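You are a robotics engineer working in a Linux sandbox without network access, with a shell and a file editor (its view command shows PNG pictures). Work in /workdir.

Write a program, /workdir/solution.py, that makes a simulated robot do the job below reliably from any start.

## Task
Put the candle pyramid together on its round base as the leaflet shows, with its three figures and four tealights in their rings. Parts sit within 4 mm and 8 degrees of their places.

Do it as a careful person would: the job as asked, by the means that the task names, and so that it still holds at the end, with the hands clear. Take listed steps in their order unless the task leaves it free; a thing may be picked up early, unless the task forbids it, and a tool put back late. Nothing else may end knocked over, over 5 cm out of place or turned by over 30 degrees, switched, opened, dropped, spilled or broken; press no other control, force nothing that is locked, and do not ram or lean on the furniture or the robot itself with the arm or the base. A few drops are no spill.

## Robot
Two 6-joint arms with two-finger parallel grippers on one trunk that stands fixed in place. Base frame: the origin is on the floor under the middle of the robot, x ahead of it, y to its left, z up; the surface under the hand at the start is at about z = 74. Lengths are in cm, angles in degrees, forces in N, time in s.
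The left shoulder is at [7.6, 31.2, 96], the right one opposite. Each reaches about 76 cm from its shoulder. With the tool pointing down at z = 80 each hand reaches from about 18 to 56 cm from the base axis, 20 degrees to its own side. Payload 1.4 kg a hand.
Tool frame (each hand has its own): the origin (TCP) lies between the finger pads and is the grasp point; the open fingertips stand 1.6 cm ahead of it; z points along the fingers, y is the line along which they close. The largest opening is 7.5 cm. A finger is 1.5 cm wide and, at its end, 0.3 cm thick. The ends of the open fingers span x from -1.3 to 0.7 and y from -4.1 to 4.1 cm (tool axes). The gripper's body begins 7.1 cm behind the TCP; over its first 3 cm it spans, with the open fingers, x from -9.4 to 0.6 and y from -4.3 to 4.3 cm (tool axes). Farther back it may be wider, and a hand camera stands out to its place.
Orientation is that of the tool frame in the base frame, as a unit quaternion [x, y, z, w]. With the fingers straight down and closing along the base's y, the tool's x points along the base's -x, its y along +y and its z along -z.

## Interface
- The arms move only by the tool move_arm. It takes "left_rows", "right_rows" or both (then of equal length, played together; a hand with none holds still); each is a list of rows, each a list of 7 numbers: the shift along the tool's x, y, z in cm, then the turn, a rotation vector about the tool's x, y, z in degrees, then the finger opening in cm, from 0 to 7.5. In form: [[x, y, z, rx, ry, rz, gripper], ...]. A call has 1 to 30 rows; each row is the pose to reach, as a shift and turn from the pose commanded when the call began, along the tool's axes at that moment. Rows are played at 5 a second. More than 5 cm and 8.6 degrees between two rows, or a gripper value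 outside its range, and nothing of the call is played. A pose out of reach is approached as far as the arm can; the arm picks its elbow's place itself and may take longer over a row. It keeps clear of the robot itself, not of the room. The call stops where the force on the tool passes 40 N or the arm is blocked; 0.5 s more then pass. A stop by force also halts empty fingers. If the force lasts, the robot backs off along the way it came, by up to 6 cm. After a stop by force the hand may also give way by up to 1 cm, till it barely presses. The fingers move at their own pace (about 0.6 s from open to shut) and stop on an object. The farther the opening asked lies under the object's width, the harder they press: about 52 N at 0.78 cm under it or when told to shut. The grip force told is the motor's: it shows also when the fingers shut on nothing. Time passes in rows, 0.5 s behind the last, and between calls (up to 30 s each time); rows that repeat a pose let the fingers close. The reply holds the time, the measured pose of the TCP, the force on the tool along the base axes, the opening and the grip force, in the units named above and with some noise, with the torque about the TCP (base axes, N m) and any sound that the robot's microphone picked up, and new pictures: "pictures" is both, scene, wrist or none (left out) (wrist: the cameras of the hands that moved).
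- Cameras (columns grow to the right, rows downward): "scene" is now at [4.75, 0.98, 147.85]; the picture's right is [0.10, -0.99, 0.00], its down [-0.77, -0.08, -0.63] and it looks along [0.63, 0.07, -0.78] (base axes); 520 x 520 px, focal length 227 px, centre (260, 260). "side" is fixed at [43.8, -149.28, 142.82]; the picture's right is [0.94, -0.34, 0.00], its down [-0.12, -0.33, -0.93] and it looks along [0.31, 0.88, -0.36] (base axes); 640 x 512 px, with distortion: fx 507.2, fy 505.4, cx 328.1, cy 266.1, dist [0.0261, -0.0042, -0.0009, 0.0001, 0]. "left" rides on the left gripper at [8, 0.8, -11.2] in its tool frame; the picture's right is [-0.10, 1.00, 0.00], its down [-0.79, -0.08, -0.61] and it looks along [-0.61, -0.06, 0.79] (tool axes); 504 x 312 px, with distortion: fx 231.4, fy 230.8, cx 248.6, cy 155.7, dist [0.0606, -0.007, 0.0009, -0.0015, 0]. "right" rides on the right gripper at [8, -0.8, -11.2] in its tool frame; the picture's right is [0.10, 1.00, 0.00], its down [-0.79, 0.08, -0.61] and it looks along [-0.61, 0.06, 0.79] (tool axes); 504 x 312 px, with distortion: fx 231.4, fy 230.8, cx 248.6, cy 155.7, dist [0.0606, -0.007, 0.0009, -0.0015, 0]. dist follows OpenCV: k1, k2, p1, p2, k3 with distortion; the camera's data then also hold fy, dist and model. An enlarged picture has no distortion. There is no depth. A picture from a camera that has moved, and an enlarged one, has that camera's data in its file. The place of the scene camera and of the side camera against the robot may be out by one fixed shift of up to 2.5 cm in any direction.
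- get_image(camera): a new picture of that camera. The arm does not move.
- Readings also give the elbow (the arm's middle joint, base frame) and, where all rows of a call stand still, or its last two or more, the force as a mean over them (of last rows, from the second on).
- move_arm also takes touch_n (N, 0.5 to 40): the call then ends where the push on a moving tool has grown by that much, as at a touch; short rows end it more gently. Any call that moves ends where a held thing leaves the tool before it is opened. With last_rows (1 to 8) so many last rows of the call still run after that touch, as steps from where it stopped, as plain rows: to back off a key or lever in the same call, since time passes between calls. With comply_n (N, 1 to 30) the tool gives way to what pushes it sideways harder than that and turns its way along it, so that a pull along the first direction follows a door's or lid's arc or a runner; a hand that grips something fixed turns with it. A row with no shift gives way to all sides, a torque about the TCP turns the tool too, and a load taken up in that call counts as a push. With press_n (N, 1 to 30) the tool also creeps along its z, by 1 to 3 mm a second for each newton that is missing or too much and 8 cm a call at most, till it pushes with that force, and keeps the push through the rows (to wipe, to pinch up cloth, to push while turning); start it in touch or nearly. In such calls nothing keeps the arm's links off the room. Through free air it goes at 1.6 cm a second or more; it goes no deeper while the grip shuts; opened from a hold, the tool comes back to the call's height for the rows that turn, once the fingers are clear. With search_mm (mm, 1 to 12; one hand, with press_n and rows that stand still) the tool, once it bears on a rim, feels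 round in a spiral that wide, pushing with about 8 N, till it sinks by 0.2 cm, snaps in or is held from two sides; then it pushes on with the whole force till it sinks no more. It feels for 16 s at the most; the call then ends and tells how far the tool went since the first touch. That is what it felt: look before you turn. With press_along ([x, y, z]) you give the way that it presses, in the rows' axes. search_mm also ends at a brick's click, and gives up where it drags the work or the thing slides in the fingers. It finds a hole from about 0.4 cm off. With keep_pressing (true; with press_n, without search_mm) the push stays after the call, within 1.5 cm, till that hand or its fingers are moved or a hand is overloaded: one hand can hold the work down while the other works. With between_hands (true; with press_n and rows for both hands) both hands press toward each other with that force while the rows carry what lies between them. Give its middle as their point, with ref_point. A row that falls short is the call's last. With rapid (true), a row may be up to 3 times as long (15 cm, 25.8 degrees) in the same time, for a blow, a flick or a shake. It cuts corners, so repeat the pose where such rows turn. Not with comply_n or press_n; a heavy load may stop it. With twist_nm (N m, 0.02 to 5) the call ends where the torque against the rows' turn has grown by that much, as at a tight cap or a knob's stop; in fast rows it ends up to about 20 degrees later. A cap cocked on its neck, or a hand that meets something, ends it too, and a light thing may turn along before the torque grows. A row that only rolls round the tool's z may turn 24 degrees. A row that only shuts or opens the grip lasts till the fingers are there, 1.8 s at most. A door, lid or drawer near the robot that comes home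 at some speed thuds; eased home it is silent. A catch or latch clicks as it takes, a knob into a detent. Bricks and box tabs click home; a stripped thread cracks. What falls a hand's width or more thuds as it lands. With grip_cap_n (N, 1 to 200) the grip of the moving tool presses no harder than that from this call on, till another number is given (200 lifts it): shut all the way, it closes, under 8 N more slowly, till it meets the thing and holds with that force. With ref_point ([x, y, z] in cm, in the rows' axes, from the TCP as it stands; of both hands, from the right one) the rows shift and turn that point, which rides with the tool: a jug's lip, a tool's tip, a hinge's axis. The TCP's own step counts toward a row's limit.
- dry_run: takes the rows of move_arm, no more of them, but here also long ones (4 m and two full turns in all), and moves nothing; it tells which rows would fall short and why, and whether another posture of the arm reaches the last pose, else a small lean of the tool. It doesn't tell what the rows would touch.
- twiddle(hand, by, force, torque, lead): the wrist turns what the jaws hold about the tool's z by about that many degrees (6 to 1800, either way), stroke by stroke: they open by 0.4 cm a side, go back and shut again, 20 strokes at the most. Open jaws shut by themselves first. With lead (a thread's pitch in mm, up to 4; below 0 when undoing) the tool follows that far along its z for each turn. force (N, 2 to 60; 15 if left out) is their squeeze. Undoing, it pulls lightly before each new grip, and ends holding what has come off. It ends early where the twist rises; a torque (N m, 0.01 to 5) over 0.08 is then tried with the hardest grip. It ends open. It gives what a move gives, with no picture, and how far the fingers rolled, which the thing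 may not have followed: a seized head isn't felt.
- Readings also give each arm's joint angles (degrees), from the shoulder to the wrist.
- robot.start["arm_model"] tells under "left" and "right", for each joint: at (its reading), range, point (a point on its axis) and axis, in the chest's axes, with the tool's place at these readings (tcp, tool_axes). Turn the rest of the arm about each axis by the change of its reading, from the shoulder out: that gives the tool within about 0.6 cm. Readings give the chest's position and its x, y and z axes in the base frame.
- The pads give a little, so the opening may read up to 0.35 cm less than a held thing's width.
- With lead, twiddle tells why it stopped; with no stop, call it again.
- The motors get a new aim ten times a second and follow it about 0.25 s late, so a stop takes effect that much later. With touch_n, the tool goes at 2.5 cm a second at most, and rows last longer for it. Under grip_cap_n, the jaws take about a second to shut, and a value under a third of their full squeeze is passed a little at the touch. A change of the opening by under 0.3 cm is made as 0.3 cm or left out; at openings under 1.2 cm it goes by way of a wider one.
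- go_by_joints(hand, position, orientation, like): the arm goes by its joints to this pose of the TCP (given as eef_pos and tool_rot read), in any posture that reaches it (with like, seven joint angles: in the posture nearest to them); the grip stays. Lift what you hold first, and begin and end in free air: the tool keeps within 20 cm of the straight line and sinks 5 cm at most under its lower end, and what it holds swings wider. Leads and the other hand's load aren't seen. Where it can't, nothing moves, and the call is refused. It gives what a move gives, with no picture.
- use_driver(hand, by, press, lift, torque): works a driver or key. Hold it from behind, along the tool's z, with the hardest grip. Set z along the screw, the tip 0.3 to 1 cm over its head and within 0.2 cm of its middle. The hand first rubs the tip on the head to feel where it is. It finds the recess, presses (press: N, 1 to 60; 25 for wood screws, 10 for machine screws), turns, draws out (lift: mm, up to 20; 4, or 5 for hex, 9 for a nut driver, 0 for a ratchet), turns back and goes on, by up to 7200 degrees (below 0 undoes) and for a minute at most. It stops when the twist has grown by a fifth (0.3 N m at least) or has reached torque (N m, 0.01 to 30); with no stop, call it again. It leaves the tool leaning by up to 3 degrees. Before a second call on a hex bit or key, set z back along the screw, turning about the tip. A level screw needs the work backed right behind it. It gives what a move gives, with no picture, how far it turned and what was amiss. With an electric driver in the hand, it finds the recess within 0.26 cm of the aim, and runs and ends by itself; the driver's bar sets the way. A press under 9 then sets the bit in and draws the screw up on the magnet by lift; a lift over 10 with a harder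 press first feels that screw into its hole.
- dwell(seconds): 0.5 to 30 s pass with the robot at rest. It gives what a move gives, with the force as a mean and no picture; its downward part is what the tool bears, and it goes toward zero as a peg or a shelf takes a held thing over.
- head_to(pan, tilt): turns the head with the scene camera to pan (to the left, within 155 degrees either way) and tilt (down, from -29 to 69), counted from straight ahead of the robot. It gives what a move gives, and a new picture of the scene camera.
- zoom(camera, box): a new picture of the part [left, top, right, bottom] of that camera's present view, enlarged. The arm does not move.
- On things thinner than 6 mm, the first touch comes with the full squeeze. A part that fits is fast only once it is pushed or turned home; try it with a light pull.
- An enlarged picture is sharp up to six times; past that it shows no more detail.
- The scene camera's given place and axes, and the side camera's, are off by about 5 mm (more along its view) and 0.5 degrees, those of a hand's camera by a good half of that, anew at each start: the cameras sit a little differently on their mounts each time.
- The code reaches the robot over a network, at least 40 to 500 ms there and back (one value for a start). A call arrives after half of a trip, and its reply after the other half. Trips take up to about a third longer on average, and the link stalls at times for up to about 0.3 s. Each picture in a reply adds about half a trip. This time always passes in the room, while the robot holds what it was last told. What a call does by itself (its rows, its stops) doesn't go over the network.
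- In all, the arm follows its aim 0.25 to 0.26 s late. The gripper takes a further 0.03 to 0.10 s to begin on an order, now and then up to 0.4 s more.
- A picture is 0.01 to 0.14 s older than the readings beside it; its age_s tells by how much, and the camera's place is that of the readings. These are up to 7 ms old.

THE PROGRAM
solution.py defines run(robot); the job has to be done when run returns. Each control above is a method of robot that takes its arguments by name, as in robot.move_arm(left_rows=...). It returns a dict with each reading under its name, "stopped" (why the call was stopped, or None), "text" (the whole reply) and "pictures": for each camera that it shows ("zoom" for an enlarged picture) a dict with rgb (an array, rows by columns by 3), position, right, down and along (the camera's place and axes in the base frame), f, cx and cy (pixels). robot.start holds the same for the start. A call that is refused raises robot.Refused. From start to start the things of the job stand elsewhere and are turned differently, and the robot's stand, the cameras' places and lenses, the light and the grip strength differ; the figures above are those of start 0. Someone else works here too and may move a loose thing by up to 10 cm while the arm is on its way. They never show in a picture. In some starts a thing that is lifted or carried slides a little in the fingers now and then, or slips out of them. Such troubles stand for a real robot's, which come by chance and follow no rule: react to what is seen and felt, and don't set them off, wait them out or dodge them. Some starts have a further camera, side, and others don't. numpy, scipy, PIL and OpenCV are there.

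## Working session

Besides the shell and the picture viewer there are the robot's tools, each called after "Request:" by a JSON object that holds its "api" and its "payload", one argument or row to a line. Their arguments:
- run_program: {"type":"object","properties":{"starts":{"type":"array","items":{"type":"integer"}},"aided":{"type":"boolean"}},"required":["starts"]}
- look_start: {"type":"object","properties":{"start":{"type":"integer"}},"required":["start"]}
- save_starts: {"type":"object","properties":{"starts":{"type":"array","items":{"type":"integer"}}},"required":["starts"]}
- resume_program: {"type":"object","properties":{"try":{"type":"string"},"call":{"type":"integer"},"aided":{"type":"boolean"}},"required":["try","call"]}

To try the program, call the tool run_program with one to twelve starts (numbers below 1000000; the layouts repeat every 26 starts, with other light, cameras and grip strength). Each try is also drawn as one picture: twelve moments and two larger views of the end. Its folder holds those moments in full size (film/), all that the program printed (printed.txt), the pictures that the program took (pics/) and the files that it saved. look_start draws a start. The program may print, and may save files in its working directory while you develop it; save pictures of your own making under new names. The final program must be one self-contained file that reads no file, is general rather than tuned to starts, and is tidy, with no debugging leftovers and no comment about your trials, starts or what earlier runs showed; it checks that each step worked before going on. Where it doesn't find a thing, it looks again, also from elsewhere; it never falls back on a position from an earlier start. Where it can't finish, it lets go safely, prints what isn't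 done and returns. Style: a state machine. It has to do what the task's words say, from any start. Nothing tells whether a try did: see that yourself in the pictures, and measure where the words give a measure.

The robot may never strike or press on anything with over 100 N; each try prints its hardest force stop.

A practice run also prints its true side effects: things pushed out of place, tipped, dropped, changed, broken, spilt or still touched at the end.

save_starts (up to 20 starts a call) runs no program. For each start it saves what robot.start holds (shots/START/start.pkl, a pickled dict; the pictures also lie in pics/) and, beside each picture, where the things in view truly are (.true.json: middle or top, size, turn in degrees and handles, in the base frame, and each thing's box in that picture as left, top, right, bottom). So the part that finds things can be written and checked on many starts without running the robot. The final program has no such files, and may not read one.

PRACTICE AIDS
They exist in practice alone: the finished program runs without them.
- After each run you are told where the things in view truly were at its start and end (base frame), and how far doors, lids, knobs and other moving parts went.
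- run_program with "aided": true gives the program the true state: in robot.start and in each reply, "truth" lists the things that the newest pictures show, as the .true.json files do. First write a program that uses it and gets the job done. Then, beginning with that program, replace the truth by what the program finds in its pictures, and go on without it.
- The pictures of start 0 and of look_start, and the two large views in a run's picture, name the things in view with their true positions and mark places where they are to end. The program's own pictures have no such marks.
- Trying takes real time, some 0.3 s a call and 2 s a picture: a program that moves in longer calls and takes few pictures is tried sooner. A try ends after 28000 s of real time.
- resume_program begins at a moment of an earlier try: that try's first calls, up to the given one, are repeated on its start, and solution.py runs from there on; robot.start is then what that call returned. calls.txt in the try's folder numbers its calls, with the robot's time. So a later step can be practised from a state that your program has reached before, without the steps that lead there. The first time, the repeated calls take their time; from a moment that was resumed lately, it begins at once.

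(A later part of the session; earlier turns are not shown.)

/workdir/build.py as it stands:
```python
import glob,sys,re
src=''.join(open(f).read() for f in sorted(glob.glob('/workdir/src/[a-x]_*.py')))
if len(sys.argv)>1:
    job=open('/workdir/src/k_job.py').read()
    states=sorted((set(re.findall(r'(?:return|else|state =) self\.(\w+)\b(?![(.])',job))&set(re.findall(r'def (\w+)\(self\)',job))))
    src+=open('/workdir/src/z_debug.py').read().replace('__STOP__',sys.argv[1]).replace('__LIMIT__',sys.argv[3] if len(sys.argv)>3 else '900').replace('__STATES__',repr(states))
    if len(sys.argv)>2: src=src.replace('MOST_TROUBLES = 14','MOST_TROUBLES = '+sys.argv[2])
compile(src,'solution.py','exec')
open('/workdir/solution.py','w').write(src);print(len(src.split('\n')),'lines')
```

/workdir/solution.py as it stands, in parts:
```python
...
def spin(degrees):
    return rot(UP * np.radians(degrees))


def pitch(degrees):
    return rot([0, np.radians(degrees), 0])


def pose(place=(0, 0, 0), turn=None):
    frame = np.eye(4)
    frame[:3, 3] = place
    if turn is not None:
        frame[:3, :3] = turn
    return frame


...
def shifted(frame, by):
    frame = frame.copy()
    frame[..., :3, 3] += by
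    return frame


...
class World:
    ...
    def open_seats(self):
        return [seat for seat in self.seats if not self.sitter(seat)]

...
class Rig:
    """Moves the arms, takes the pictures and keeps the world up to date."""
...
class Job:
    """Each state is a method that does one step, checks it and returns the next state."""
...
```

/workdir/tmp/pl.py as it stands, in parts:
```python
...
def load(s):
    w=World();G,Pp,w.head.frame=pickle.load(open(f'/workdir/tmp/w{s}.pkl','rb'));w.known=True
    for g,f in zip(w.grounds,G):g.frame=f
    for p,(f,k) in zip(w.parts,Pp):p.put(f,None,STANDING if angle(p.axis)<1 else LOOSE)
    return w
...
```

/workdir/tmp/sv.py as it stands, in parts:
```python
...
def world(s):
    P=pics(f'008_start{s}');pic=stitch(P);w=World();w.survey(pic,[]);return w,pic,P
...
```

```bash
cd /workdir; cp -r src old/src4; for s in 80 87 64 63; do echo == $s; grep -E "APPROACH|Trouble|wiggle|-> |BACK_OFF|TEXT|SEARCH|PUT_ASIDE|SURVEY|base \[" runs/018_start$s/printed.txt | cut -c1-170; done
```

```text
== 80
[8] 9s cpu 1 SURVEY 
    base [53.62 11.79 74.  ] spin(62,29,t0) turn(58,41,t0) pill(50,29,t0) pill(56,29,t0) cros(68,37,t0) fan (62,-15,t0) teal(45,-6,t0) teal(45,-13,t0) teal(41,-21,t16) te
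[16] 62s cpu 19 APPROACH tealight at [45.25 -6.13 75.  ] tilt 0 left hold -45/20 
[49] 119s cpu 27 APPROACH tealight at [52.22 -6.09 75.  ] tilt 0 left hold -38/30 
[82] 181s cpu 34 APPROACH tealight at [ 45.34 -13.33  75.  ] tilt 0 left hold -53/30 
[118] 246s cpu 40 APPROACH tealight at [ 41.22 -20.8   74.68] tilt 16 left hold -59/36 
[158] 322s cpu 46 APPROACH spindle at [61.94 28.98 75.11] tilt 0 left hold 0/35 
[190] 394s cpu 52 APPROACH turntable at [57.61 41.4  75.  ] tilt 0 left hold -7/45 
[226] 519s cpu 81 APPROACH fir at [49.51 43.01 75.  ] tilt 0 left hold 15/39 STOPOVER
[236] 569s cpu 83 PUT_ASIDE 
[241] 599s cpu 95 APPROACH fir at [38.27  3.84 74.  ] tilt 0 right hold 53/45 
    [295] wiggle at height 0.38 [0.11 0.06 0.38]
       -> 0.02
[302] 784s cpu 104 APPROACH fir at [48.89 49.2  74.  ] tilt 0 left hold 83/39 
[354] 941s cpu 112 APPROACH snowman at [52.4  32.98 75.  ] tilt 0 left hold -82/39 
[392] 1055s cpu 121 APPROACH pillar at [49.87 28.82 75.11] tilt 0 left hold 1/25 
[419] 1142s cpu 126 APPROACH pillar at [55.85 29.   75.11] tilt 0 left hold 0/25 
    [441] wiggle at height 0.73 [ 0.21 -0.03  0.73]
       -> -0.01
[448] 1226s cpu 131 APPROACH cross beam at [68.21 37.04 75.81] tilt 0 left hold -90/0 
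[493] 1355s cpu 137 APPROACH fan wheel at [ 62.02 -14.71  75.  ] tilt 0 right hold 8/45 
[529] 1455s cpu 143 SURVEY 
    base [53.53 11.83 74.02] spin* turn* pill* pill* cros* fan * teal* teal* teal* teal* snow* fir* fir*
== 87
[8] 11s cpu 1 SURVEY 
    base [55.67  7.91 74.  ] spin(62,24,t0) turn(58,37,t0) pill(50,24,t0) pill(56,24,t0) cros(68,32,t0) fan (62,-19,t0) teal(45,-11,t0) teal(45,-18,t0) teal(52,-11,t0) te
[16] 73s cpu 27 APPROACH tealight at [ 45.07 -10.62  75.  ] tilt 0 left hold -45/30 
[40] 124s cpu 33 APPROACH tealight at [ 52.   -10.63  75.  ] tilt 0 left hold -45/38 
[68] 181s cpu 40 APPROACH tealight at [ 45.08 -17.88  75.  ] tilt 0 right hold 22/30 
[99] 239s cpu 46 APPROACH tealight at [ 44.   -32.09  74.  ] tilt 0 right hold -37/20 
[128] 300s cpu 52 APPROACH spindle at [61.91 24.42 75.11] tilt 0 left hold -8/35 
[162] 381s cpu 58 APPROACH turntable at [57.61 36.81 75.  ] tilt 0 left hold -7/45 
[199] 498s cpu 76 APPROACH fir at [46.34 25.72 75.  ] tilt 0 right hold 38/50 
[236] 623s cpu 84 APPROACH fir at [51.32 46.45 74.  ] tilt 0 left hold 15/50 
Trouble: something on the table has been moved.
[253] 670s cpu 87 SURVEY 
    base [55.56  7.97 74.02] spin* turn* pill(50,24,t0) pill(56,24,t0) cros(68,32,t0) fan (62,-19,t0) teal* teal* teal* teal* snow(46,30,t0) fir(19,50,t52) fir*
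[284] 777s cpu 95 APPROACH snowman at [45.54 30.21 75.  ] tilt 0 left hold 0/39 
[319] 892s cpu 103 APPROACH pillar at [55.85 24.4  75.11] tilt 0 left hold -7/35 
    [339] wiggle at height 0.85 [ 0.04 -0.    0.85]
       -> 0.02
[346] 986s cpu 108 APPROACH pillar at [49.94 24.43 75.11] tilt 0 left hold -7/25 
    [370] wiggle at height 0.86 [ 0.09 -0.03  0.86]
       -> 0.04
[377] 1087s cpu 114 APPROACH cross beam at [68.27 32.37 75.81] tilt 0 left hold -90/0 
[419] 1206s cpu 119 APPROACH fan wheel at [ 61.72 -19.31  75.  ] tilt 0 right hold 8/45 
[448] 1283s cpu 122 SURVEY 
    base [55.64  7.93 74.03] spin* turn* pill* pill* cros* fan * teal* teal* teal* teal* snow* fir* fir*
== 64
[8] 9s cpu 1 SURVEY 
    base [51.25 -0.51 74.  ] spin(58,15,t0) turn(54,28,t0) pill(46,15,t0) pill(52,15,t0) cros(64,23,t0) fan (61,-26,t0) teal(41,-27,t0) teal(41,-19,t0) teal(48,-19,t0) te
[16] 66s cpu 24 APPROACH tealight at [ 41.25 -19.46  75.  ] tilt 0 left hold -52/38 
[42] 113s cpu 30 APPROACH tealight at [ 48.17 -19.44  75.  ] tilt 0 right hold 15/30 
[69] 167s cpu 36 APPROACH tealight at [ 41.25 -26.68  75.  ] tilt 0 right hold -0/20 
[101] 222s cpu 43 APPROACH tealight at [ 41.51 -39.55  74.  ] tilt 0 right hold -75/20 
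[132] 286s cpu 49 APPROACH spindle at [58.12 15.68 75.11] tilt 0 left hold -15/35 
[158] 340s cpu 55 APPROACH turntable at [53.88 27.99 75.  ] tilt 0 left hold -8/45 
[196] 451s cpu 83 APPROACH fir at [48.41 20.   75.  ] tilt 0 left hold -75/39 STOPOVER
[206] 500s cpu 85 PUT_ASIDE 
[211] 530s cpu 97 APPROACH fir at [34.1  -0.17 74.  ] tilt 0 right hold 45/45 
[241] 627s cpu 105 APPROACH fir at [42.52 37.1  75.34] tilt 101 left hold 89/-37 
[276] 720s cpu 112 APPROACH snowman at [42.39 17.88 75.  ] tilt 0 left hold -22/39 
[306] 809s cpu 121 APPROACH pillar at [45.99 15.54 75.11] tilt 0 right hold 45/35 
[337] 900s cpu 127 APPROACH pillar at [52.05 15.58 75.11] tilt 0 left hold -15/25 
    [363] wiggle at height 0.81 [ 0.12 -0.02  0.81]
       -> -0.04
[370] 997s cpu 132 APPROACH cross beam at [64.46 23.6  75.81] tilt 0 left hold -90/-0 
[421] 1133s cpu 139 APPROACH fan wheel at [ 60.82 -26.12  75.  ] tilt 0 right hold 9/30 
[452] 1215s cpu 144 SURVEY 
    base [51.23 -0.43 74.02] spin* turn* pill* pill* cros* fan * teal* teal* teal* teal* snow* fir* fir*
== 63
[8] 10s cpu 1 SURVEY 
    base [49.32 -1.22 74.  ] spin(58,17,t0) turn(49,26,t0) pill(46,18,t0) pill(52,17,t0) cros(64,25,t0) fan (58,-28,t0) teal(41,-19,t0) teal(48,-19,t0) teal(41,-26,t0) te
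[16] 61s cpu 18 APPROACH tealight at [ 45.35 -33.2   75.  ] tilt 0 right hold -8/38 
    [44] wiggle at height 0.47 [0.16 0.06 0.47]
       -> 0.42
[45] 117s cpu 22 BACK_OFF 
    [67] wiggle at height 0.43 [0.08 0.11 0.43]
       -> 0.02
[74] 174s cpu 27 APPROACH tealight at [ 40.91 -26.3   75.  ] tilt 0 right hold -0/30 
[104] 231s cpu 34 APPROACH tealight at [ 40.9  -19.08  75.  ] tilt 0 right hold 15/20 
[128] 290s cpu 40 APPROACH tealight at [ 47.83 -19.1   75.  ] tilt 0 right hold 7/20 
[161] 360s cpu 45 APPROACH spindle at [57.47 17.39 75.12] tilt 0 left hold -18/35 
[198] 455s cpu 51 APPROACH turntable at [49.47 25.67 75.  ] tilt 0 left hold -37/45 
[240] 599s cpu 68 APPROACH fir at [41.06 22.97 75.  ] tilt 0 right hold 45/45 
[280] 720s cpu 76 APPROACH fir at [38.39 41.27 74.  ] tilt 0 left hold 60/50 
[327] 869s cpu 82 APPROACH snowman at [41.3  28.46 75.  ] tilt 0 left hold 0/39 
[378] 1024s cpu 90 APPROACH pillar at [45.38 17.69 75.11] tilt 0 right hold 50/45 
[403] 1109s cpu 96 APPROACH pillar at [51.4  17.54 75.11] tilt 0 left hold -18/25 
    [432] wiggle at height 0.97 [ 0.25 -0.01  0.97]
       -> 0.80
[433] 1208s cpu 100 BACK_OFF 
[450] 1244s cpu 102 APPROACH cross beam at [64.16 25.01 75.81] tilt 0 left hold -93/-0 
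    [491] wiggle at height 0.39 [0.06 0.01 0.39]
       -> 0.14
[498] 1406s cpu 108 APPROACH fan wheel at [ 57.55 -27.76  75.  ] tilt 0 right hold -7/30 
[529] 1497s cpu 114 SURVEY 
    base [49.31 -1.22 74.03] spin* turn* pill* pill* cros* fan * teal* teal* teal* teal* snow* fir* fir*
```

View /workdir/runs/018_start87/film.png

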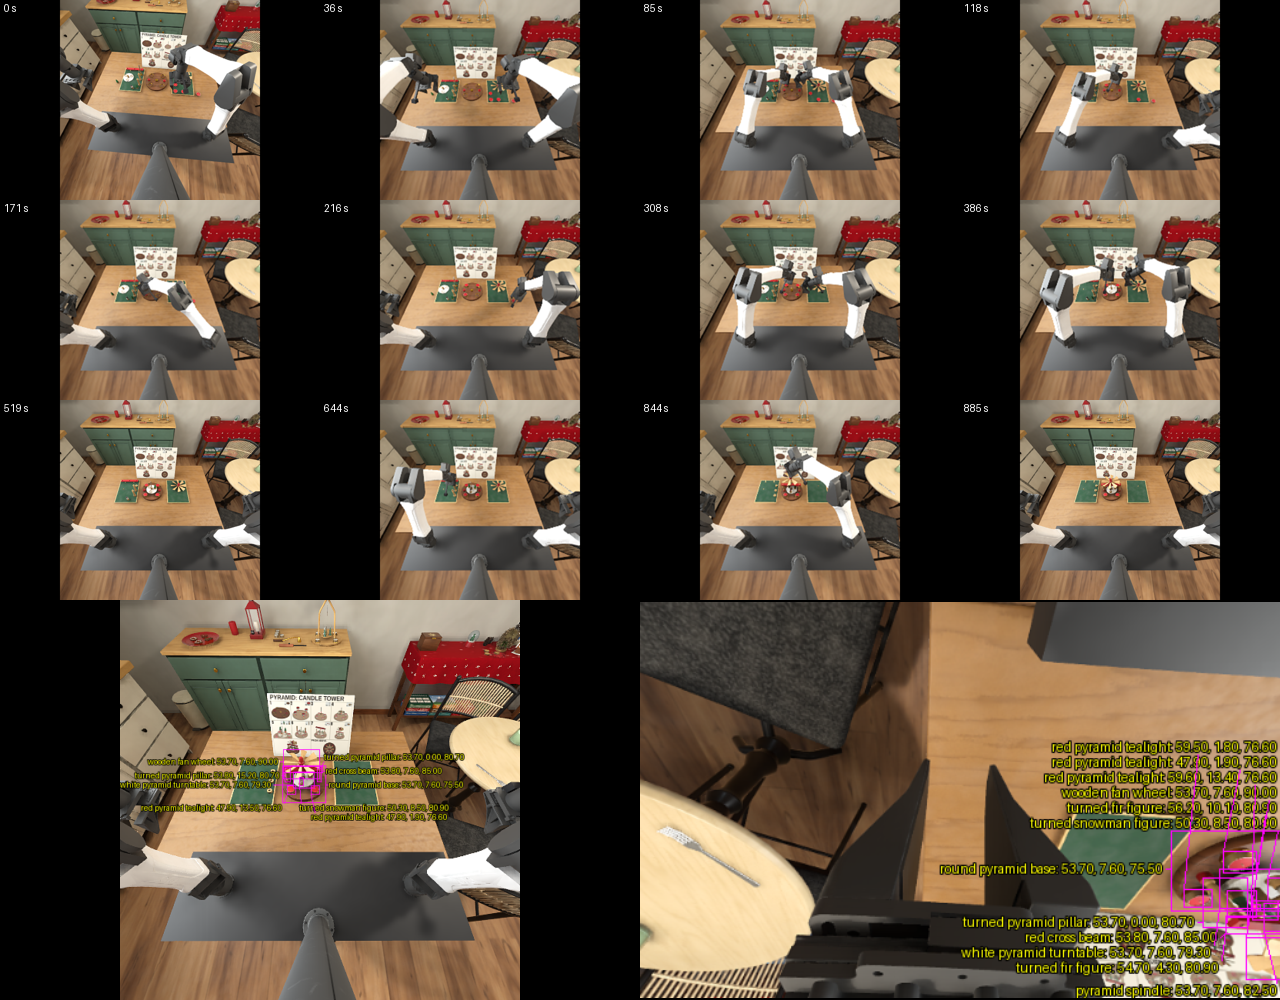

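```bash
cd /workdir && ls runs; ls runs/018_start87 | grep -v -E "^m[0-9]" ; head -30 runs/018_start87/calls.txt; sed -n '/^\[236\]/,/^\[284\]/p' runs/018_start87/printed.txt | cut -c1-190
```

```text
002_start0
003_start0
004_start0
005_start0
006_start0
007_start27
008_start26
008_start28
008_start29
008_start30
008_start31
008_start32
008_start33
008_start34
008_start35
008_start36
008_start37
008_start38
009_start26
010_start26
011_start52
012_start26
012_start28
012_start29
012_start32
013_start26
013_start28
013_start37
013_start38
014_start26
014_start28
014_start37
014_start38
015_start0
015_start54
015_start56
015_start61
016_start54
017_start54
018_start63
018_start64
018_start80
018_start87
calls.txt
film
film.png
pics
printed.txt
solution.py
1 1.6 s move_arm
2 1.8 s get_image
3 2.1 s zoom
4 3.6 s move_arm
5 6.7 s move_arm
6 6.9 s get_image
7 7.2 s zoom
8 8.7 s move_arm
9 10.0 s head_to
10 10.3 s zoom
11 10.6 s zoom
12 10.9 s zoom
13 31.0 s move_arm
14 31.2 s get_image
15 36.3 s move_arm
16 36.5 s get_image
17 50.4 s move_arm
18 56.0 s move_arm
19 56.2 s get_image
20 58.1 s move_arm
21 60.0 s move_arm
22 60.2 s get_image
23 62.4 s move_arm
24 63.7 s move_arm
25 65.9 s move_arm
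26 70.2 s move_arm
27 70.4 s get_image
28 72.1 s move_arm
29 79.8 s move_arm
30 80.0 s get_image
[236] 623s cpu 84 CHOOSE 
[236] 623s cpu 84 APPROACH fir at [51.32 46.45 74.  ] tilt 0 left hold 15/50 
    [240] look L 0.11/0.6 br 91 FIR 0.81(0.05)
[240] 640s cpu 86 GRASP 
    [243] settle x2 miss [ 0.09 -0.02  0.15] lag [ 0.07  0.02  0.14  0.08 -0.11  0.2 ]
    [244] look L 0.08/0.1 br 87 FIR 0.55(0.02)
    [249] settle x5 miss [-0.06  0.03 -0.07] lag [ 0.06 -0.02  0.16  0.07 -0.23  0.09]
[251] 660s cpu 86 CARRY gap 1.92
        part-seat [ 0.88 -0.1   5.4 ] tilt [ 1.8 -1.5  1.1]
Trouble: something on the table has been moved.
[253] 670s cpu 87 SURVEY 
    base [55.56  7.97 74.02] spin* turn* pill(50,24,t0) pill(56,24,t0) cros(68,32,t0) fan (62,-19,t0) teal* teal* teal* teal* snow(46,30,t0) fir(19,50,t52) fir*
[259] 693s cpu 90 CARRY gap 1.92
    [261] look L 0.79/2.2 br 83 sp 66 tu 92 te 93 te 95 te 72 te 84 FIR 0.56(0.06) fi 60
        part-seat [-1.02  0.24  4.34] tilt [ 1.3  0.9 -1. ]
[262] 710s cpu 91 POST_WATCHER 
    [265] look R 0.09/0.3 ba 71 br 81 br 81 sp 65 tu 87 pi 93 te 93 te 93 FIR 0.41(0.15) fi 51
[265] 726s cpu 92 LINE_UP 
    [269] settle x4 miss [ 0.03 -0.01  0.07] lag [-0.11 -0.01 -0.05  0.45 -0.05 -0.03]
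    [271] look L 0.17/0.2 R 0.05/0.1 ba 79 br 87 sp 92 TURN 0.91(0.04) te 80 te 50 FIR 0.69(0.12) fi 64
        part-seat [-0.19 -0.06  0.84] tilt [-2.7  0.2 -0.1]
    [275] settle x4 miss [ 0.05 -0.03  0.14] lag [-0.09  0.02 -0.05  0.4   0.16 -0.14]
    [277] look L 0.12/0.2 R 0.04/0.1 ba 82 br 92 sp 91 TURN 0.90(0.01) te 81 te 61 FIR 0.71(0.03) fi 67
        part-seat [-0.04 -0.01  0.96] tilt [ 0.9  0.  -0.2]
[277] 760s cpu 93 LOWER 
    [280] look L 0.10/0.2 R 0.05/0.0 ba 76 sp 91 TURN 0.92(0.04) te 95 te 86 te 79 FIR 0.63(0.11) fi 66
        part-seat [-0.01  0.01  0.08] tilt [ 1.9 -1.6  0.3]
[280] 768s cpu 94 RELEASE 
    [284] look L 0.14/0.2 R 0.04/0.0 ba 84 sp 92 TURN 0.94(0.04) te 88 te 86 FIR 0.77(0.06) fi 57
        part-seat [-0.01 -0.03  0.06] tilt [ 0.  -0.2 -0.2]
[284] 777s cpu 94 CHOOSE 
```

```bash
cd /workdir; for r in 002_start0 003_start0 004_start0 005_start0 006_start0; do echo == $r; wc -l runs/$r/calls.txt runs/$r/solution.py; done
```

```text
== 002_start0
  8 runs/002_start0/calls.txt
  9 runs/002_start0/solution.py
 17 total
== 003_start0
  52 runs/003_start0/calls.txt
  75 runs/003_start0/solution.py
 127 total
== 004_start0
 118 runs/004_start0/calls.txt
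 113 runs/004_start0/solution.py
 231 total
== 005_start0
  61 runs/005_start0/calls.txt
  84 runs/005_start0/solution.py
 145 total
== 006_start0
  32 runs/006_start0/calls.txt
  91 runs/006_start0/solution.py
 123 total
```

```bash
cd /workdir && cat runs/002_start0/solution.py; cat runs/002_start0/calls.txt; cat runs/003_start0/solution.py | sed -n 1,75p; head -20 runs/003_start0/calls.txt; ls runs/003_start0 runs/004_start0 runs/005_start0 runs/006_start0 runs/007_start27
```

```text
import numpy as np, pickle
def run(robot):
    s=robot.start
    print(s.keys())
    print({k:v for k,v in s.items() if k!='pictures'})
    for box in ([195,160,320,235],[200,165,260,200],[255,165,315,200],[200,195,260,230],[255,195,315,230],[150,235,240,325],[220,245,310,335],[295,245,385,335]):
        r=robot.zoom(camera='scene',box=box)
        print(r['text'])
        print({k:(v.shape if k=='rgb' else v) for k,v in r['pictures']['zoom'].items()})
1 0.1 s zoom
2 0.2 s zoom
3 0.4 s zoom
4 0.5 s zoom
5 0.7 s zoom
6 0.8 s zoom
7 1.0 s zoom
8 1.1 s zoom
import numpy as np,pickle
from scipy.spatial.transform import Rotation as Rot
def rot(v):
    a=np.linalg.norm(v)
    if a<1e-12: return np.eye(3)
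    x,y,z=v/a;K=np.array([[0,-z,y],[z,0,-x],[-y,x,0]])
    return np.eye(3)+np.sin(a)*K+(1-np.cos(a))*K@K
class Kin:
    def __init__(s,m,chest):
        k=[0,1,3,4,5,6]
        s.at=np.radians(m['at'])[k];s.rng=np.radians(m['range'])[k]
        s.pt=np.array(m['point'])[k]+chest;s.ax=np.array(m['axis'])[k];s.ax/=np.linalg.norm(s.ax,axis=1)[:,None]
        s.tcp=np.array(m['tcp'])+chest;U,_,V=np.linalg.svd(np.array(m['tool_axes']).T);s.R=U@V
    def fk(s,q):
        R=np.eye(3);t=np.zeros(3);P=[];A=[]
        for i in range(6):
            P.append(R@s.pt[i]+t);A.append(R@s.ax[i])
            Q=rot(s.ax[i]*(q[i]-s.at[i]));t=t+R@(s.pt[i]-Q@s.pt[i]);R=R@Q
        p=R@s.tcp+t;P=np.array(P);A=np.array(A)
        return p,R@s.R,np.vstack([np.cross(A,p-P).T,A.T]),P
    def ik(s,p,R,q=None):
        q=s.at.copy() if q is None else q.copy()
        for i in range(60):
            a,B,J,_=s.fk(q)
            e=np.r_[p-a,20*Rot.from_matrix(R@B.T).as_rotvec()];J[3:]*=20
            if np.linalg.norm(e)<.01:break
            d=np.linalg.solve(J.T@J+.5*np.eye(6),J.T@e);d*=min(1,.4/np.abs(d).max())
            q=np.clip(q+d,s.rng[:,0],s.rng[:,1])
        return q,np.linalg.norm(e)
def tool(psi,th,ph=0):
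    return rot(np.array([0,0,np.radians(psi)]))@rot(np.array([np.radians(ph),0,0]))@rot(np.array([0,-np.radians(th),0]))@np.diag([-1.,1,-1])
import time,os
np.set_printoptions(precision=2,suppress=True,linewidth=200)
LOG=[]
def keep(tag,r):
    LOG.append((tag,r)); return r
def dump():
    pickle.dump(LOG,open('log.pkl','wb'))
class Arm:
    def __init__(s,robot,h):
        s.r=robot;s.h=h;s.take(robot.start);s.cp,s.cR=s.p.copy(),s.R.copy();s.g=7.5
        s.k=Kin(robot.start['arm_model'][h],np.array([0,0,96.]))
    def take(s,r):
        s.last=r;s.p=np.array(r[s.h+'_eef_pos']);s.R=Rot.from_quat(r[s.h+'_tool_rot']).as_matrix();s.q=np.radians(r[s.h+'_joint angles'])[[0,1,3,4,5,6]]
        return r
    def go(s,p,R=None,g=None,step=3,hold=0,**kw):
        R=s.cR if R is None else R;s.g=s.g if g is None else g
        d=s.cR.T@(np.array(p,float)-s.cp);w=np.degrees(Rot.from_matrix(s.cR.T@R).as_rotvec())
        n=int(min(30-hold,max(1,np.ceil(np.linalg.norm(d)/step),np.ceil(np.linalg.norm(w)/7))))
        rows=[[*map(float,d*min(i,n)/n),*map(float,w*min(i,n)/n),s.g] for i in range(1,n+1+hold)]
        r=s.take(s.r.move_arm(**{s.h+'_rows':rows},**kw));s.cp,s.cR=np.array(p,float),R
        if r['stopped']:print('STOP',r['stopped'])
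        return r
    def err(s):
        return np.r_[s.p-s.cp,np.degrees(Rot.from_matrix(s.R@s.cR.T).as_rotvec())]
def run(robot):
    print(os.getcwd(), os.listdir('.'))
    L,R=Arm(robot,'left'),Arm(robot,'right')
    R.go([25,-45,98],tool(-35,0));print(R.err())
    keep('head',robot.head_to(pan=8,tilt=56))
    for box in ([140,200,230,290],[215,215,305,305],[290,205,390,305]):
        keep('sz',robot.zoom(camera='scene',box=box))
    for p,psi,th in (([42,12,92],-20,0),([46,9,86],-20,20),([51.5,7,84],-25,30),([51.5,7,84],-60,30),([51.5,7,84],10,30),([51.5,7,83],-25,45),([44,7,90],-60,0)):
        r=keep('view',L.go(p,tool(psi,th),pictures='wrist'));print(p,L.err(),r['left_force'],r['clock'])
    print(r['text'])
    r=keep('z',robot.zoom(camera='left',box=[150,80,350,200]));print(r['text'],{k:(v.shape if k=='rgb' else v) for k,v in r['pictures']['zoom'].items()})
    r=keep('z',robot.zoom(camera='left',box=[150,40,350,240]));print(r['text'],{k:(v.shape if k=='rgb' else v) for k,v in r['pictures']['zoom'].items()})
    L.go([51.5,7,84],tool(-25,30));print(L.err())
    for ax in range(3):
        for sg in (1,-1):
            for i in range(6):
                d=np.zeros(3);d[ax]=.1*sg
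                r=L.go(L.cp+d);print(ax,sg,L.p,L.err(),r['left_force'],r['clock'])
    r=L.take(robot.dwell(seconds=3));print(L.err())
    dump()
1 3.2 s move_arm
2 4.4 s head_to
3 4.6 s zoom
4 4.8 s zoom
5 5.0 s zoom
6 8.5 s move_arm
7 9.9 s move_arm
8 11.1 s move_arm
9 12.8 s move_arm
10 15.4 s move_arm
11 17.3 s move_arm
12 19.7 s move_arm
13 19.9 s zoom
14 20.0 s zoom
15 22.1 s move_arm
16 22.9 s move_arm
17 23.7 s move_arm
18 24.5 s move_arm
19 25.3 s move_arm
20 26.1 s move_arm
runs/003_start0:
calls.txt
film
film.png
log.pkl
pics
printed.txt
solution.py

runs/004_start0:
calls.txt
film
film.png
log.pkl
pics
printed.txt
solution.py

runs/005_start0:
calls.txt
film
film.png
log.pkl
pics
printed.txt
solution.py

runs/006_start0:
calls.txt
film
film.png
log.pkl
pics
printed.txt
solution.py

runs/007_start27:
calls.txt
film
film.png
pics
printed.txt
solution.py
```

```bash
cd /workdir
cat > tmp/fault.py <<'EOF'


# ================================================================ FAULTS
_F = Counter()
_DROP = [None]
_approach0, _carry0, _follow0 = Job.approach, Job.carry, Rig.follow
def _seated(self):
    return 13 - len(self.world.open_seats())
def _once(tag):
    _F[tag] += 1
    return _F[tag] == 1
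def _approach_f(self):
    if _once('moved part'):
        print('FAULT part believed elsewhere')
        self.part.frame = shifted(self.part.frame, (-4, 3.5, 0))
    return _approach0(self)
def _carry_f(self):
    n = _seated(self)
    odd = int(abs(self.rig.robot.start['left_eef_pos'][0]) * 100) % 2
    if n == 0 and _once('base'):
        print('FAULT base believed elsewhere')
        self.world.base.frame = shifted(self.world.base.frame, (-8 if odd else -2.5, 0.5, 0)) @ pose(turn=spin(10))
    if n == 1 and _once('slide'):
        print('FAULT slide')
        self.part.local = pose((0.5, 0, 0.3), pitch(12)) @ self.part.local
    if n in (2, 4) and _once('drop%d' % n):
        _DROP[0] = (0.25 if odd else 0.55) if n == 4 else (0.7 if odd else 0.3)
    return _carry0(self)
def _follow_f(self, arm, tools, sinking=False):
    if _DROP[0] and arm.load:
        k, _DROP[0] = max(int(len(tools) * _DROP[0]), 1), None
        _follow0(self, arm, tools[:k])
        print('FAULT drop at', arm.load.place)
        self.robot.move_arm(**{arm.side + '_rows': [[0, 0, 0, 0, 0, 0, arm.gap + 1.5]] * 6})
        tools = tools[k:]
    return _follow0(self, arm, tools, sinking)
Job.approach, Job.carry, Rig.follow = _approach_f, _carry_f, _follow_f
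EOF
python build.py 5 8 1000 && cat tmp/fault.py >> solution.py && python -c "compile(open('solution.py').read(),'s','exec')"
```

```text
1959 lines
```

Request:
{"api": "run_program", "payload": {
  "starts": [27,29,31,33],
  "aided": true
}}

```text
start 27: the program ran to its end; ended at 485 s after 230 calls; force stops 0; side effects: none; picture: runs/019_start27/film.png
truly, at the start (base frame, cm): round pyramid base middle [52.8, 7.7, 75.5], turned -89.0 degrees; pyramid spindle middle [60.0, 24.0, 81.7], turned -90.0 degrees; turned pyramid pillar middle [54.0, 24.0, 79.9], turned -90.0 degrees; turned pyramid pillar middle [48.0, 24.0, 79.9], turned -90.0 degrees; red cross beam middle [66.3, 32.0, 76.2], turned -90.0 degrees; white pyramid turntable middle [55.7, 36.5, 76.7], turned -90.0 degrees; turned snowman figure middle [48.0, 34.5, 77.6], turned -74.0 degrees; turned fir figure middle [37.7, 35.1, 76.6], turned 0.0 degrees; turned fir figure middle [48.7, 28.2, 77.6], turned -27.0 degrees; wooden fan wheel middle [64.3, -25.8, 77.6], turned 111.0 degrees; red pyramid tealight middle [58.7, -9.7, 75.8], turned -140.0 degrees; red pyramid tealight middle [43.0, -18.0, 75.8], turned -90.0 degrees; red pyramid tealight middle [46.3, -34.4, 74.8], turned -27.0 degrees; red pyramid tealight middle [50.0, -10.8, 75.8], turned -90.0 degrees; fan wheel board middle [54.5, -18.0, 75.2], turned -90.0 degrees; pillar board middle [54.5, 32.0, 75.2], turned -90.0 degrees
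truly, at the end (base frame, cm): round pyramid base middle [52.9, 7.7, 75.5], turned -89.0 degrees; pyramid spindle middle [67.0, 17.2, 74.8], turned 108.0 degrees; turned pyramid pillar middle [54.0, 24.0, 79.9], turned -90.0 degrees; turned pyramid pillar middle [48.0, 24.0, 79.9], turned -90.0 degrees; red cross beam middle [65.9, 32.0, 76.2], turned -86.0 degrees; white pyramid turntable middle [55.7, 36.5, 76.7], turned -90.0 degrees; turned snowman figure middle [48.0, 34.5, 77.6], turned -74.0 degrees; turned fir figure middle [37.7, 35.1, 76.6], turned 0.0 degrees; turned fir figure middle [48.7, 28.2, 77.6], turned -27.0 degrees; wooden fan wheel middle [64.3, -25.8, 77.6], turned 111.0 degrees; red pyramid tealight middle [47.2, 1.8, 76.6], turned -94.0 degrees; red pyramid tealight middle [58.5, 13.6, 76.6], turned -58.0 degrees; red pyramid tealight middle [58.8, 2.0, 76.6], turned 11.0 degrees; red pyramid tealight middle [46.9, 13.4, 76.6], turned -66.0 degrees; pillar board middle [54.5, 32.0, 75.2], turned -90.0 degrees
.07] true tilt 0
[210] 450s cpu 71 CHOOSE 
[210] 452s cpu 72 APPROACH spindle at [59.03 22.52 75.11] tilt 0 left hold -8/35 
    [213] look L 0.14/0.4 SPIN 0.91(0.01) cr 93
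[213] 460s cpu 72 GRASP 
    [215] settle x1 miss [ 0.14 -0.02 -0.05] lag [ 0.   -0.11  0.32  0.27 -0.14  0.22]
    [216] look L 0.10/0.4 ba 82 SPIN 0.91(0.02) pi 86 cr 98 te 98
    [218] settle x2 miss [0.01 0.02 0.12] lag [ 0.04 -0.2   0.42  0.18 -0.23  0.25]
[220] 469s cpu 73 CARRY gap 0.68
FAULT drop at [58.64 22.62 78.07]
Trouble: the spindle slipped out of the fingers.
[223] 474s cpu 73 SURVEY 
    base [51.85  6.15 74.01] spin(58,14,t94) turn(55,35,t0) pill(53,23,t0) pill(47,23,t0) cros(65,31,t0) fan (63,-27,t0) teal* teal* teal* teal* snow(47,33,t0) fir(48,27,t0) fir(37,34,t0)
[228] 484s cpu 76 CHOOSE 
Trouble: no hand can bring the spindle to its place.
[228] 497s cpu 88 SEARCH 
    [230] look L 0.08/0.4 ba 78 br 89 br 85
Not done: a turntable is not in its place.
Not done: a fir is not in its place.
Not done: a fir is not in its place.
Not done: a snowman is not in its place.
Not done: a pillar is not in its place.
Not done: a pillar is not in its place.
Not done: a cross beam is not in its place.
Not done: a fan wheel is not in its place.
                                                                                                                                                                                                                                                                                                                                                                                                                                                                                                                                                                                                                                                                                                                                                                                                                                                                                                                                                                                                                                                                                                                                                                                                                                                
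END calls 230 pictures 92 time 508 cpu 89 troubles 6 open 8

start 29: the program ran to its end; ended at 531 s after 227 calls; force stops 0; side effects: none; picture: runs/019_start29/film.png
truly, at the start (base frame, cm): round pyramid base middle [51.5, -3.0, 75.5], turned -90.0 degrees; pyramid spindle middle [60.0, 14.0, 81.7], turned -90.0 degrees; turned pyramid pillar middle [54.0, 14.0, 79.9], turned -90.0 degrees; turned pyramid pillar middle [48.0, 14.0, 79.9], turned -90.0 degrees; red cross beam middle [66.3, 22.0, 76.2], turned -90.0 degrees; white pyramid turntable middle [55.7, 26.5, 76.7], turned -90.0 degrees; turned snowman figure middle [45.7, 20.6, 77.6], turned 21.0 degrees; turned fir figure middle [44.1, 33.7, 76.6], turned -110.0 degrees; turned fir figure middle [52.9, 18.5, 77.6], turned 39.0 degrees; wooden fan wheel middle [62.3, -28.8, 77.6], turned 93.0 degrees; red pyramid tealight middle [43.0, -20.8, 75.8], turned -90.0 degrees; red pyramid tealight middle [47.2, -30.1, 75.8], turned 1.0 degrees; red pyramid tealight middle [43.3, -41.2, 74.8], turned -180.0 degrees; red pyramid tealight middle [50.0, -20.8, 75.8], turned -90.0 degrees; pillar board middle [54.5, 22.0, 75.2], turned -90.0 degrees; fan wheel board middle [54.5, -28.0, 75.2], turned -90.0 degrees
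truly, at the end (base frame, cm): round pyramid base middle [51.5, -3.0, 75.5], turned -90.0 degrees; pyramid spindle middle [65.7, 9.9, 75.5], turned -132.0 degrees; turned pyramid pillar middle [54.0, 14.0, 79.9], turned -90.0 degrees; turned pyramid pillar middle [48.0, 14.0, 79.9], turned -90.0 degrees; red cross beam middle [66.3, 22.0, 76.2], turned -90.0 degrees; white pyramid turntable middle [55.7, 26.5, 76.7], turned -90.0 degrees; turned snowman figure middle [45.7, 20.6, 77.6], turned 21.0 degrees; turned fir figure middle [44.1, 33.7, 76.6], turned -110.0 degrees; turned fir figure middle [52.9, 18.5, 77.6], turned 39.0 degrees; wooden fan wheel middle [62.3, -28.8, 77.6], turned 93.0 degrees; red pyramid tealight middle [57.3, 2.8, 76.6], turned -75.0 degrees; red pyramid tealight middle [57.3, -8.8, 76.6], turned 24.0 degrees; red pyramid tealight middle [45.7, 2.8, 76.6], turned -76.0 degrees; red pyramid tealight middle [45.8, -8.8, 76.6], turned -101.0 degrees
 75.  ] tilt 0 left hold -30/45 
    [215] look L 0.20/0.4 br 76 SPIN 0.47(0.89)
Trouble: the spindle is not where it was.
[215] 477s cpu 101 SURVEY 
    base [51.93 -1.08 74.  ] spin(64,13,t96) turn(56,29,t0) pill(54,16,t0) pill(48,16,t0) cros(67,24,t0) fan (63,-27,t0) teal* teal* teal* teal* snow(46,23,t0) fir(53,21,t0) fir(45,36,t0)
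[220] 487s cpu 104 CHOOSE 
Trouble: no hand can bring the spindle to its place.
[220] 501s cpu 116 SEARCH 
    [222] look L 0.08/0.5 ba 71 br 78 br 79
[222] 517s cpu 122 CHOOSE 
Trouble: no hand can bring the spindle to its place.
[222] 530s cpu 135 SEARCH 
    [224] look L 0.01/0.1 ba 75 br 79 br 77
[224] 546s cpu 140 CHOOSE 
Trouble: no hand can bring the spindle to its place.
[224] 557s cpu 150 SEARCH 
    [226] look L 0.03/0.1 ba 75 br 79 br 77
[226] 571s cpu 155 CHOOSE 
Trouble: no hand can bring the spindle to its place.
Not done: a spindle is not in its place.
Not done: a turntable is not in its place.
Not done: a fir is not in its place.
Not done: a fir is not in its place.
Not done: a snowman is not in its place.
Not done: a pillar is not in its place.
Not done: a pillar is not in its place.
Not done: a cross beam is not in its place.
Not done: a fan wheel is not in its place.
                                                                                                                                                                                                                                                                                                                                                                                                                                                                                                                                                                                                                                                                                                                                                                                                                                                                                                                                                                                                                                                                                                                                                                                                                                                
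END calls 227 pictures 94 time 595 cpu 169 troubles 16 open 9

start 31: the program ran to its end; ended at 540 s after 294 calls; force stops 0; side effects: none; picture: runs/019_start31/film.png
truly, at the start (base frame, cm): round pyramid base middle [51.5, 7.0, 75.5], turned -90.0 degrees; pyramid spindle middle [59.7, 24.8, 81.7], turned -93.0 degrees; turned pyramid pillar middle [53.7, 25.1, 79.9], turned -93.0 degrees; turned pyramid pillar middle [47.7, 25.3, 79.9], turned -93.0 degrees; red cross beam middle [66.4, 32.5, 76.2], turned -93.0 degrees; white pyramid turntable middle [56.0, 37.5, 76.7], turned -93.0 degrees; turned snowman figure middle [47.7, 36.4, 77.6], turned 92.0 degrees; turned fir figure middle [49.8, 48.4, 76.6], turned -172.0 degrees; turned fir figure middle [43.7, 24.9, 77.6], turned -116.0 degrees; wooden fan wheel middle [61.4, -18.1, 77.7], turned 2.0 degrees; red pyramid tealight middle [43.0, -10.8, 75.8], turned -90.0 degrees; red pyramid tealight middle [43.0, -18.0, 75.8], turned -90.0 degrees; red pyramid tealight middle [46.4, -29.7, 75.4], turned 21.0 degrees; red pyramid tealight middle [50.0, -10.8, 75.8], turned -90.0 degrees; fan wheel board middle [54.5, -18.0, 75.2], turned -90.0 degrees; pillar board middle [54.6, 33.0, 75.2], turned -93.0 degrees
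truly, at the end (base frame, cm): round pyramid base middle [51.5, 7.0, 75.5], turned -90.0 degrees; pyramid spindle middle [51.5, 7.0, 82.5], turned -115.0 degrees; turned pyramid pillar middle [53.7, 25.1, 79.9], turned -93.0 degrees; turned pyramid pillar middle [47.7, 25.3, 79.9], turned -93.0 degrees; red cross beam middle [66.4, 32.5, 76.2], turned -93.0 degrees; white pyramid turntable middle [56.0, 37.5, 76.7], turned -93.0 degrees; turned snowman figure middle [47.7, 36.4, 77.6], turned 92.0 degrees; turned fir figure middle [49.8, 48.4, 76.6], turned -172.0 degrees; turned fir figure middle [43.7, 24.9, 77.6], turned -116.0 degrees; wooden fan wheel middle [61.4, -18.1, 77.7], turned 2.0 degrees; red pyramid tealight middle [45.7, 12.8, 76.6], turned -67.0 degrees; red pyramid tealight middle [57.4, 1.2, 76.6], turned -62.0 degrees; red pyramid tealight middle [45.7, 1.2, 76.6], turned 111.0 degrees; red pyramid tealight middle [57.4, 12.8, 76.6], turned -60.0 degrees; fan wheel board middle [54.5, -18.0, 75.2], turned -90.0 degrees; pillar board middle [54.6, 33.0, 75.2], turned -93.0 degrees
5 te 94
        part-seat [-0.66  0.56  3.19] tilt [0.2 2.  0.7] | seen-true [0.07 0.04 0.04] true tilt 1
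[280] 536s cpu 89 POST_WATCHER 
    [282] look R 0.05/0.2 ba 67 br 74 SPIN 0.74(0.13) te 71 te 47
[282] 544s cpu 89 LINE_UP 
    [285] settle x3 miss [-0.08  0.03 -0.14] lag [-0.17  0.04  0.16  0.17  0.14  0.21]
    [287] look L 0.10/0.4 R 0.13/0.1 BASE 0.72(0.07) br 94 SPIN 0.78(0.12) te 87
        part-seat [-0.1  -0.05  1.36] tilt [0.2 1.  0.7] | seen-true [0.02 0.02 0.01] true tilt 1
[287] 552s cpu 90 LOWER 
    [290] look L 0.05/0.1 R 0.03/0.0 BASE 0.71(0.01) br 95 SPIN 0.69(0.02) te 77
        part-seat [ 0.03 -0.03  0.05] tilt [-0.   0.2  0.4] | seen-true [ 0.06 -0.02  0.  ] true tilt 0
[290] 556s cpu 90 RELEASE 
    [294] look L 0.08/0.6 R 0.02/0.0 BASE 0.75(0.02) br 95 SPIN 0.81(0.06) te 77
        part-seat [0.05 0.03 0.02] tilt [-0.   0.1  0. ] | seen-true [0.07 0.04 0.07] true tilt 0
Not done: a turntable is not in its place.
Not done: a fir is not in its place.
Not done: a fir is not in its place.
Not done: a snowman is not in its place.
Not done: a pillar is not in its place.
Not done: a pillar is not in its place.
Not done: a cross beam is not in its place.
Not done: a fan wheel is not in its place.
                                                                                                                                                                                                                                                                                                                                                                                                                                                                                                                                                                                                                                                                                                                                                                                                                                                                                                                                                                                                                                                                                                                                                                                                                                                
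END calls 294 pictures 113 time 561 cpu 91 troubles 4 open 8

start 33: the program ran to its end; ended at 470 s after 177 calls; force stops 0; side effects: none; picture: runs/019_start33/film.png
truly, at the start (base frame, cm): round pyramid base middle [51.5, -3.0, 75.5], turned -90.0 degrees; pyramid spindle middle [60.0, 14.0, 81.7], turned -90.0 degrees; turned pyramid pillar middle [54.0, 14.0, 79.9], turned -90.0 degrees; turned pyramid pillar middle [48.0, 14.0, 79.9], turned -90.0 degrees; red cross beam middle [66.3, 22.0, 76.2], turned -90.0 degrees; white pyramid turntable middle [55.7, 26.5, 76.7], turned -90.0 degrees; turned snowman figure middle [46.5, 28.8, 77.6], turned 169.0 degrees; turned fir figure middle [46.9, 34.5, 76.6], turned -140.0 degrees; turned fir figure middle [47.7, 19.4, 77.6], turned -106.0 degrees; wooden fan wheel middle [59.7, -29.5, 77.6], turned -90.0 degrees; red pyramid tealight middle [43.0, -20.8, 75.8], turned -90.0 degrees; red pyramid tealight middle [43.0, -28.0, 75.8], turned -90.0 degrees; red pyramid tealight middle [46.2, -35.2, 75.8], turned -33.0 degrees; red pyramid tealight middle [50.0, -20.8, 75.8], turned -90.0 degrees; fan wheel board middle [54.5, -28.0, 75.2], turned -90.0 degrees; pillar board middle [54.5, 22.0, 75.2], turned -90.0 degrees
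truly, at the end (base frame, cm): round pyramid base middle [51.5, -3.0, 75.5], turned -90.0 degrees; pyramid spindle middle [60.0, 14.0, 81.7], turned -90.0 degrees; turned pyramid pillar middle [54.0, 14.0, 79.9], turned -90.0 degrees; turned pyramid pillar middle [48.0, 14.0, 79.9], turned -90.0 degrees; red cross beam middle [66.3, 22.0, 76.2], turned -90.0 degrees; white pyramid turntable middle [55.7, 26.5, 76.7], turned -90.0 degrees; turned snowman figure middle [46.5, 28.8, 77.6], turned 169.0 degrees; turned fir figure middle [46.9, 34.5, 76.6], turned -140.0 degrees; turned fir figure middle [47.7, 19.4, 77.6], turned -106.0 degrees; wooden fan wheel middle [59.7, -29.5, 77.6], turned -90.0 degrees; red pyramid tealight middle [57.4, 2.8, 76.6], turned -74.0 degrees; red pyramid tealight middle [57.3, -8.8, 76.6], turned -74.0 degrees; red pyramid tealight middle [50.3, -14.6, 75.8], turned -10.0 degrees; red pyramid tealight middle [45.7, 2.9, 76.6], turned -59.0 degrees
 cpu 121 APPROACH tealight at [52.23 -7.68 75.8 ] tilt 0 right hold -22/10 
    [166] look R 0.16/0.4 ba 81 br 90 te 94 te 94 TEAL 0.31(0.60)
[166] 472s cpu 122 CHOOSE 
Trouble: no hand can bring the tealight to its place.
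[166] 483s cpu 132 SEARCH 
    [169] look L 0.03/0.1 ba 75 br 81 br 83
[169] 498s cpu 134 CHOOSE 
[169] 499s cpu 135 APPROACH tealight at [51.98 -7.76 75.8 ] tilt 0 right hold -15/10 
    [172] look R 0.14/0.3 ba 74 br 85 te 94 te 94 te 90 TEAL 0.32(0.72)
Trouble: the tealight is not where it was.
[172] 508s cpu 137 SURVEY 
    base [53.03 -0.91 74.01] spin(61,16,t0) turn(57,29,t0) pill(49,16,t0) pill(55,16,t0) cros(68,24,t0) fan (62,-27,t0) teal* teal* teal* teal(50,-11,t93) snow(48,31,t0) fir(48,37,t0) fir(49,22,t0)
[177] 519s cpu 140 CHOOSE 
Trouble: no hand can bring the tealight to its place.
Not done: a tealight is not in its place.
Not done: a spindle is not in its place.
Not done: a turntable is not in its place.
Not done: a fir is not in its place.
Not done: a fir is not in its place.
Not done: a snowman is not in its place.
Not done: a pillar is not in its place.
Not done: a pillar is not in its place.
Not done: a cross beam is not in its place.
Not done: a fan wheel is not in its place.
                                                                                                                                                                                                                                                                                                                                                                                                                                                                                                                                                                                                                                                                                                                                                                                                                                                                                                                                                                                                                                                                                                                                                                                                                                                
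END calls 177 pictures 81 time 531 cpu 151 troubles 16 open 10
```

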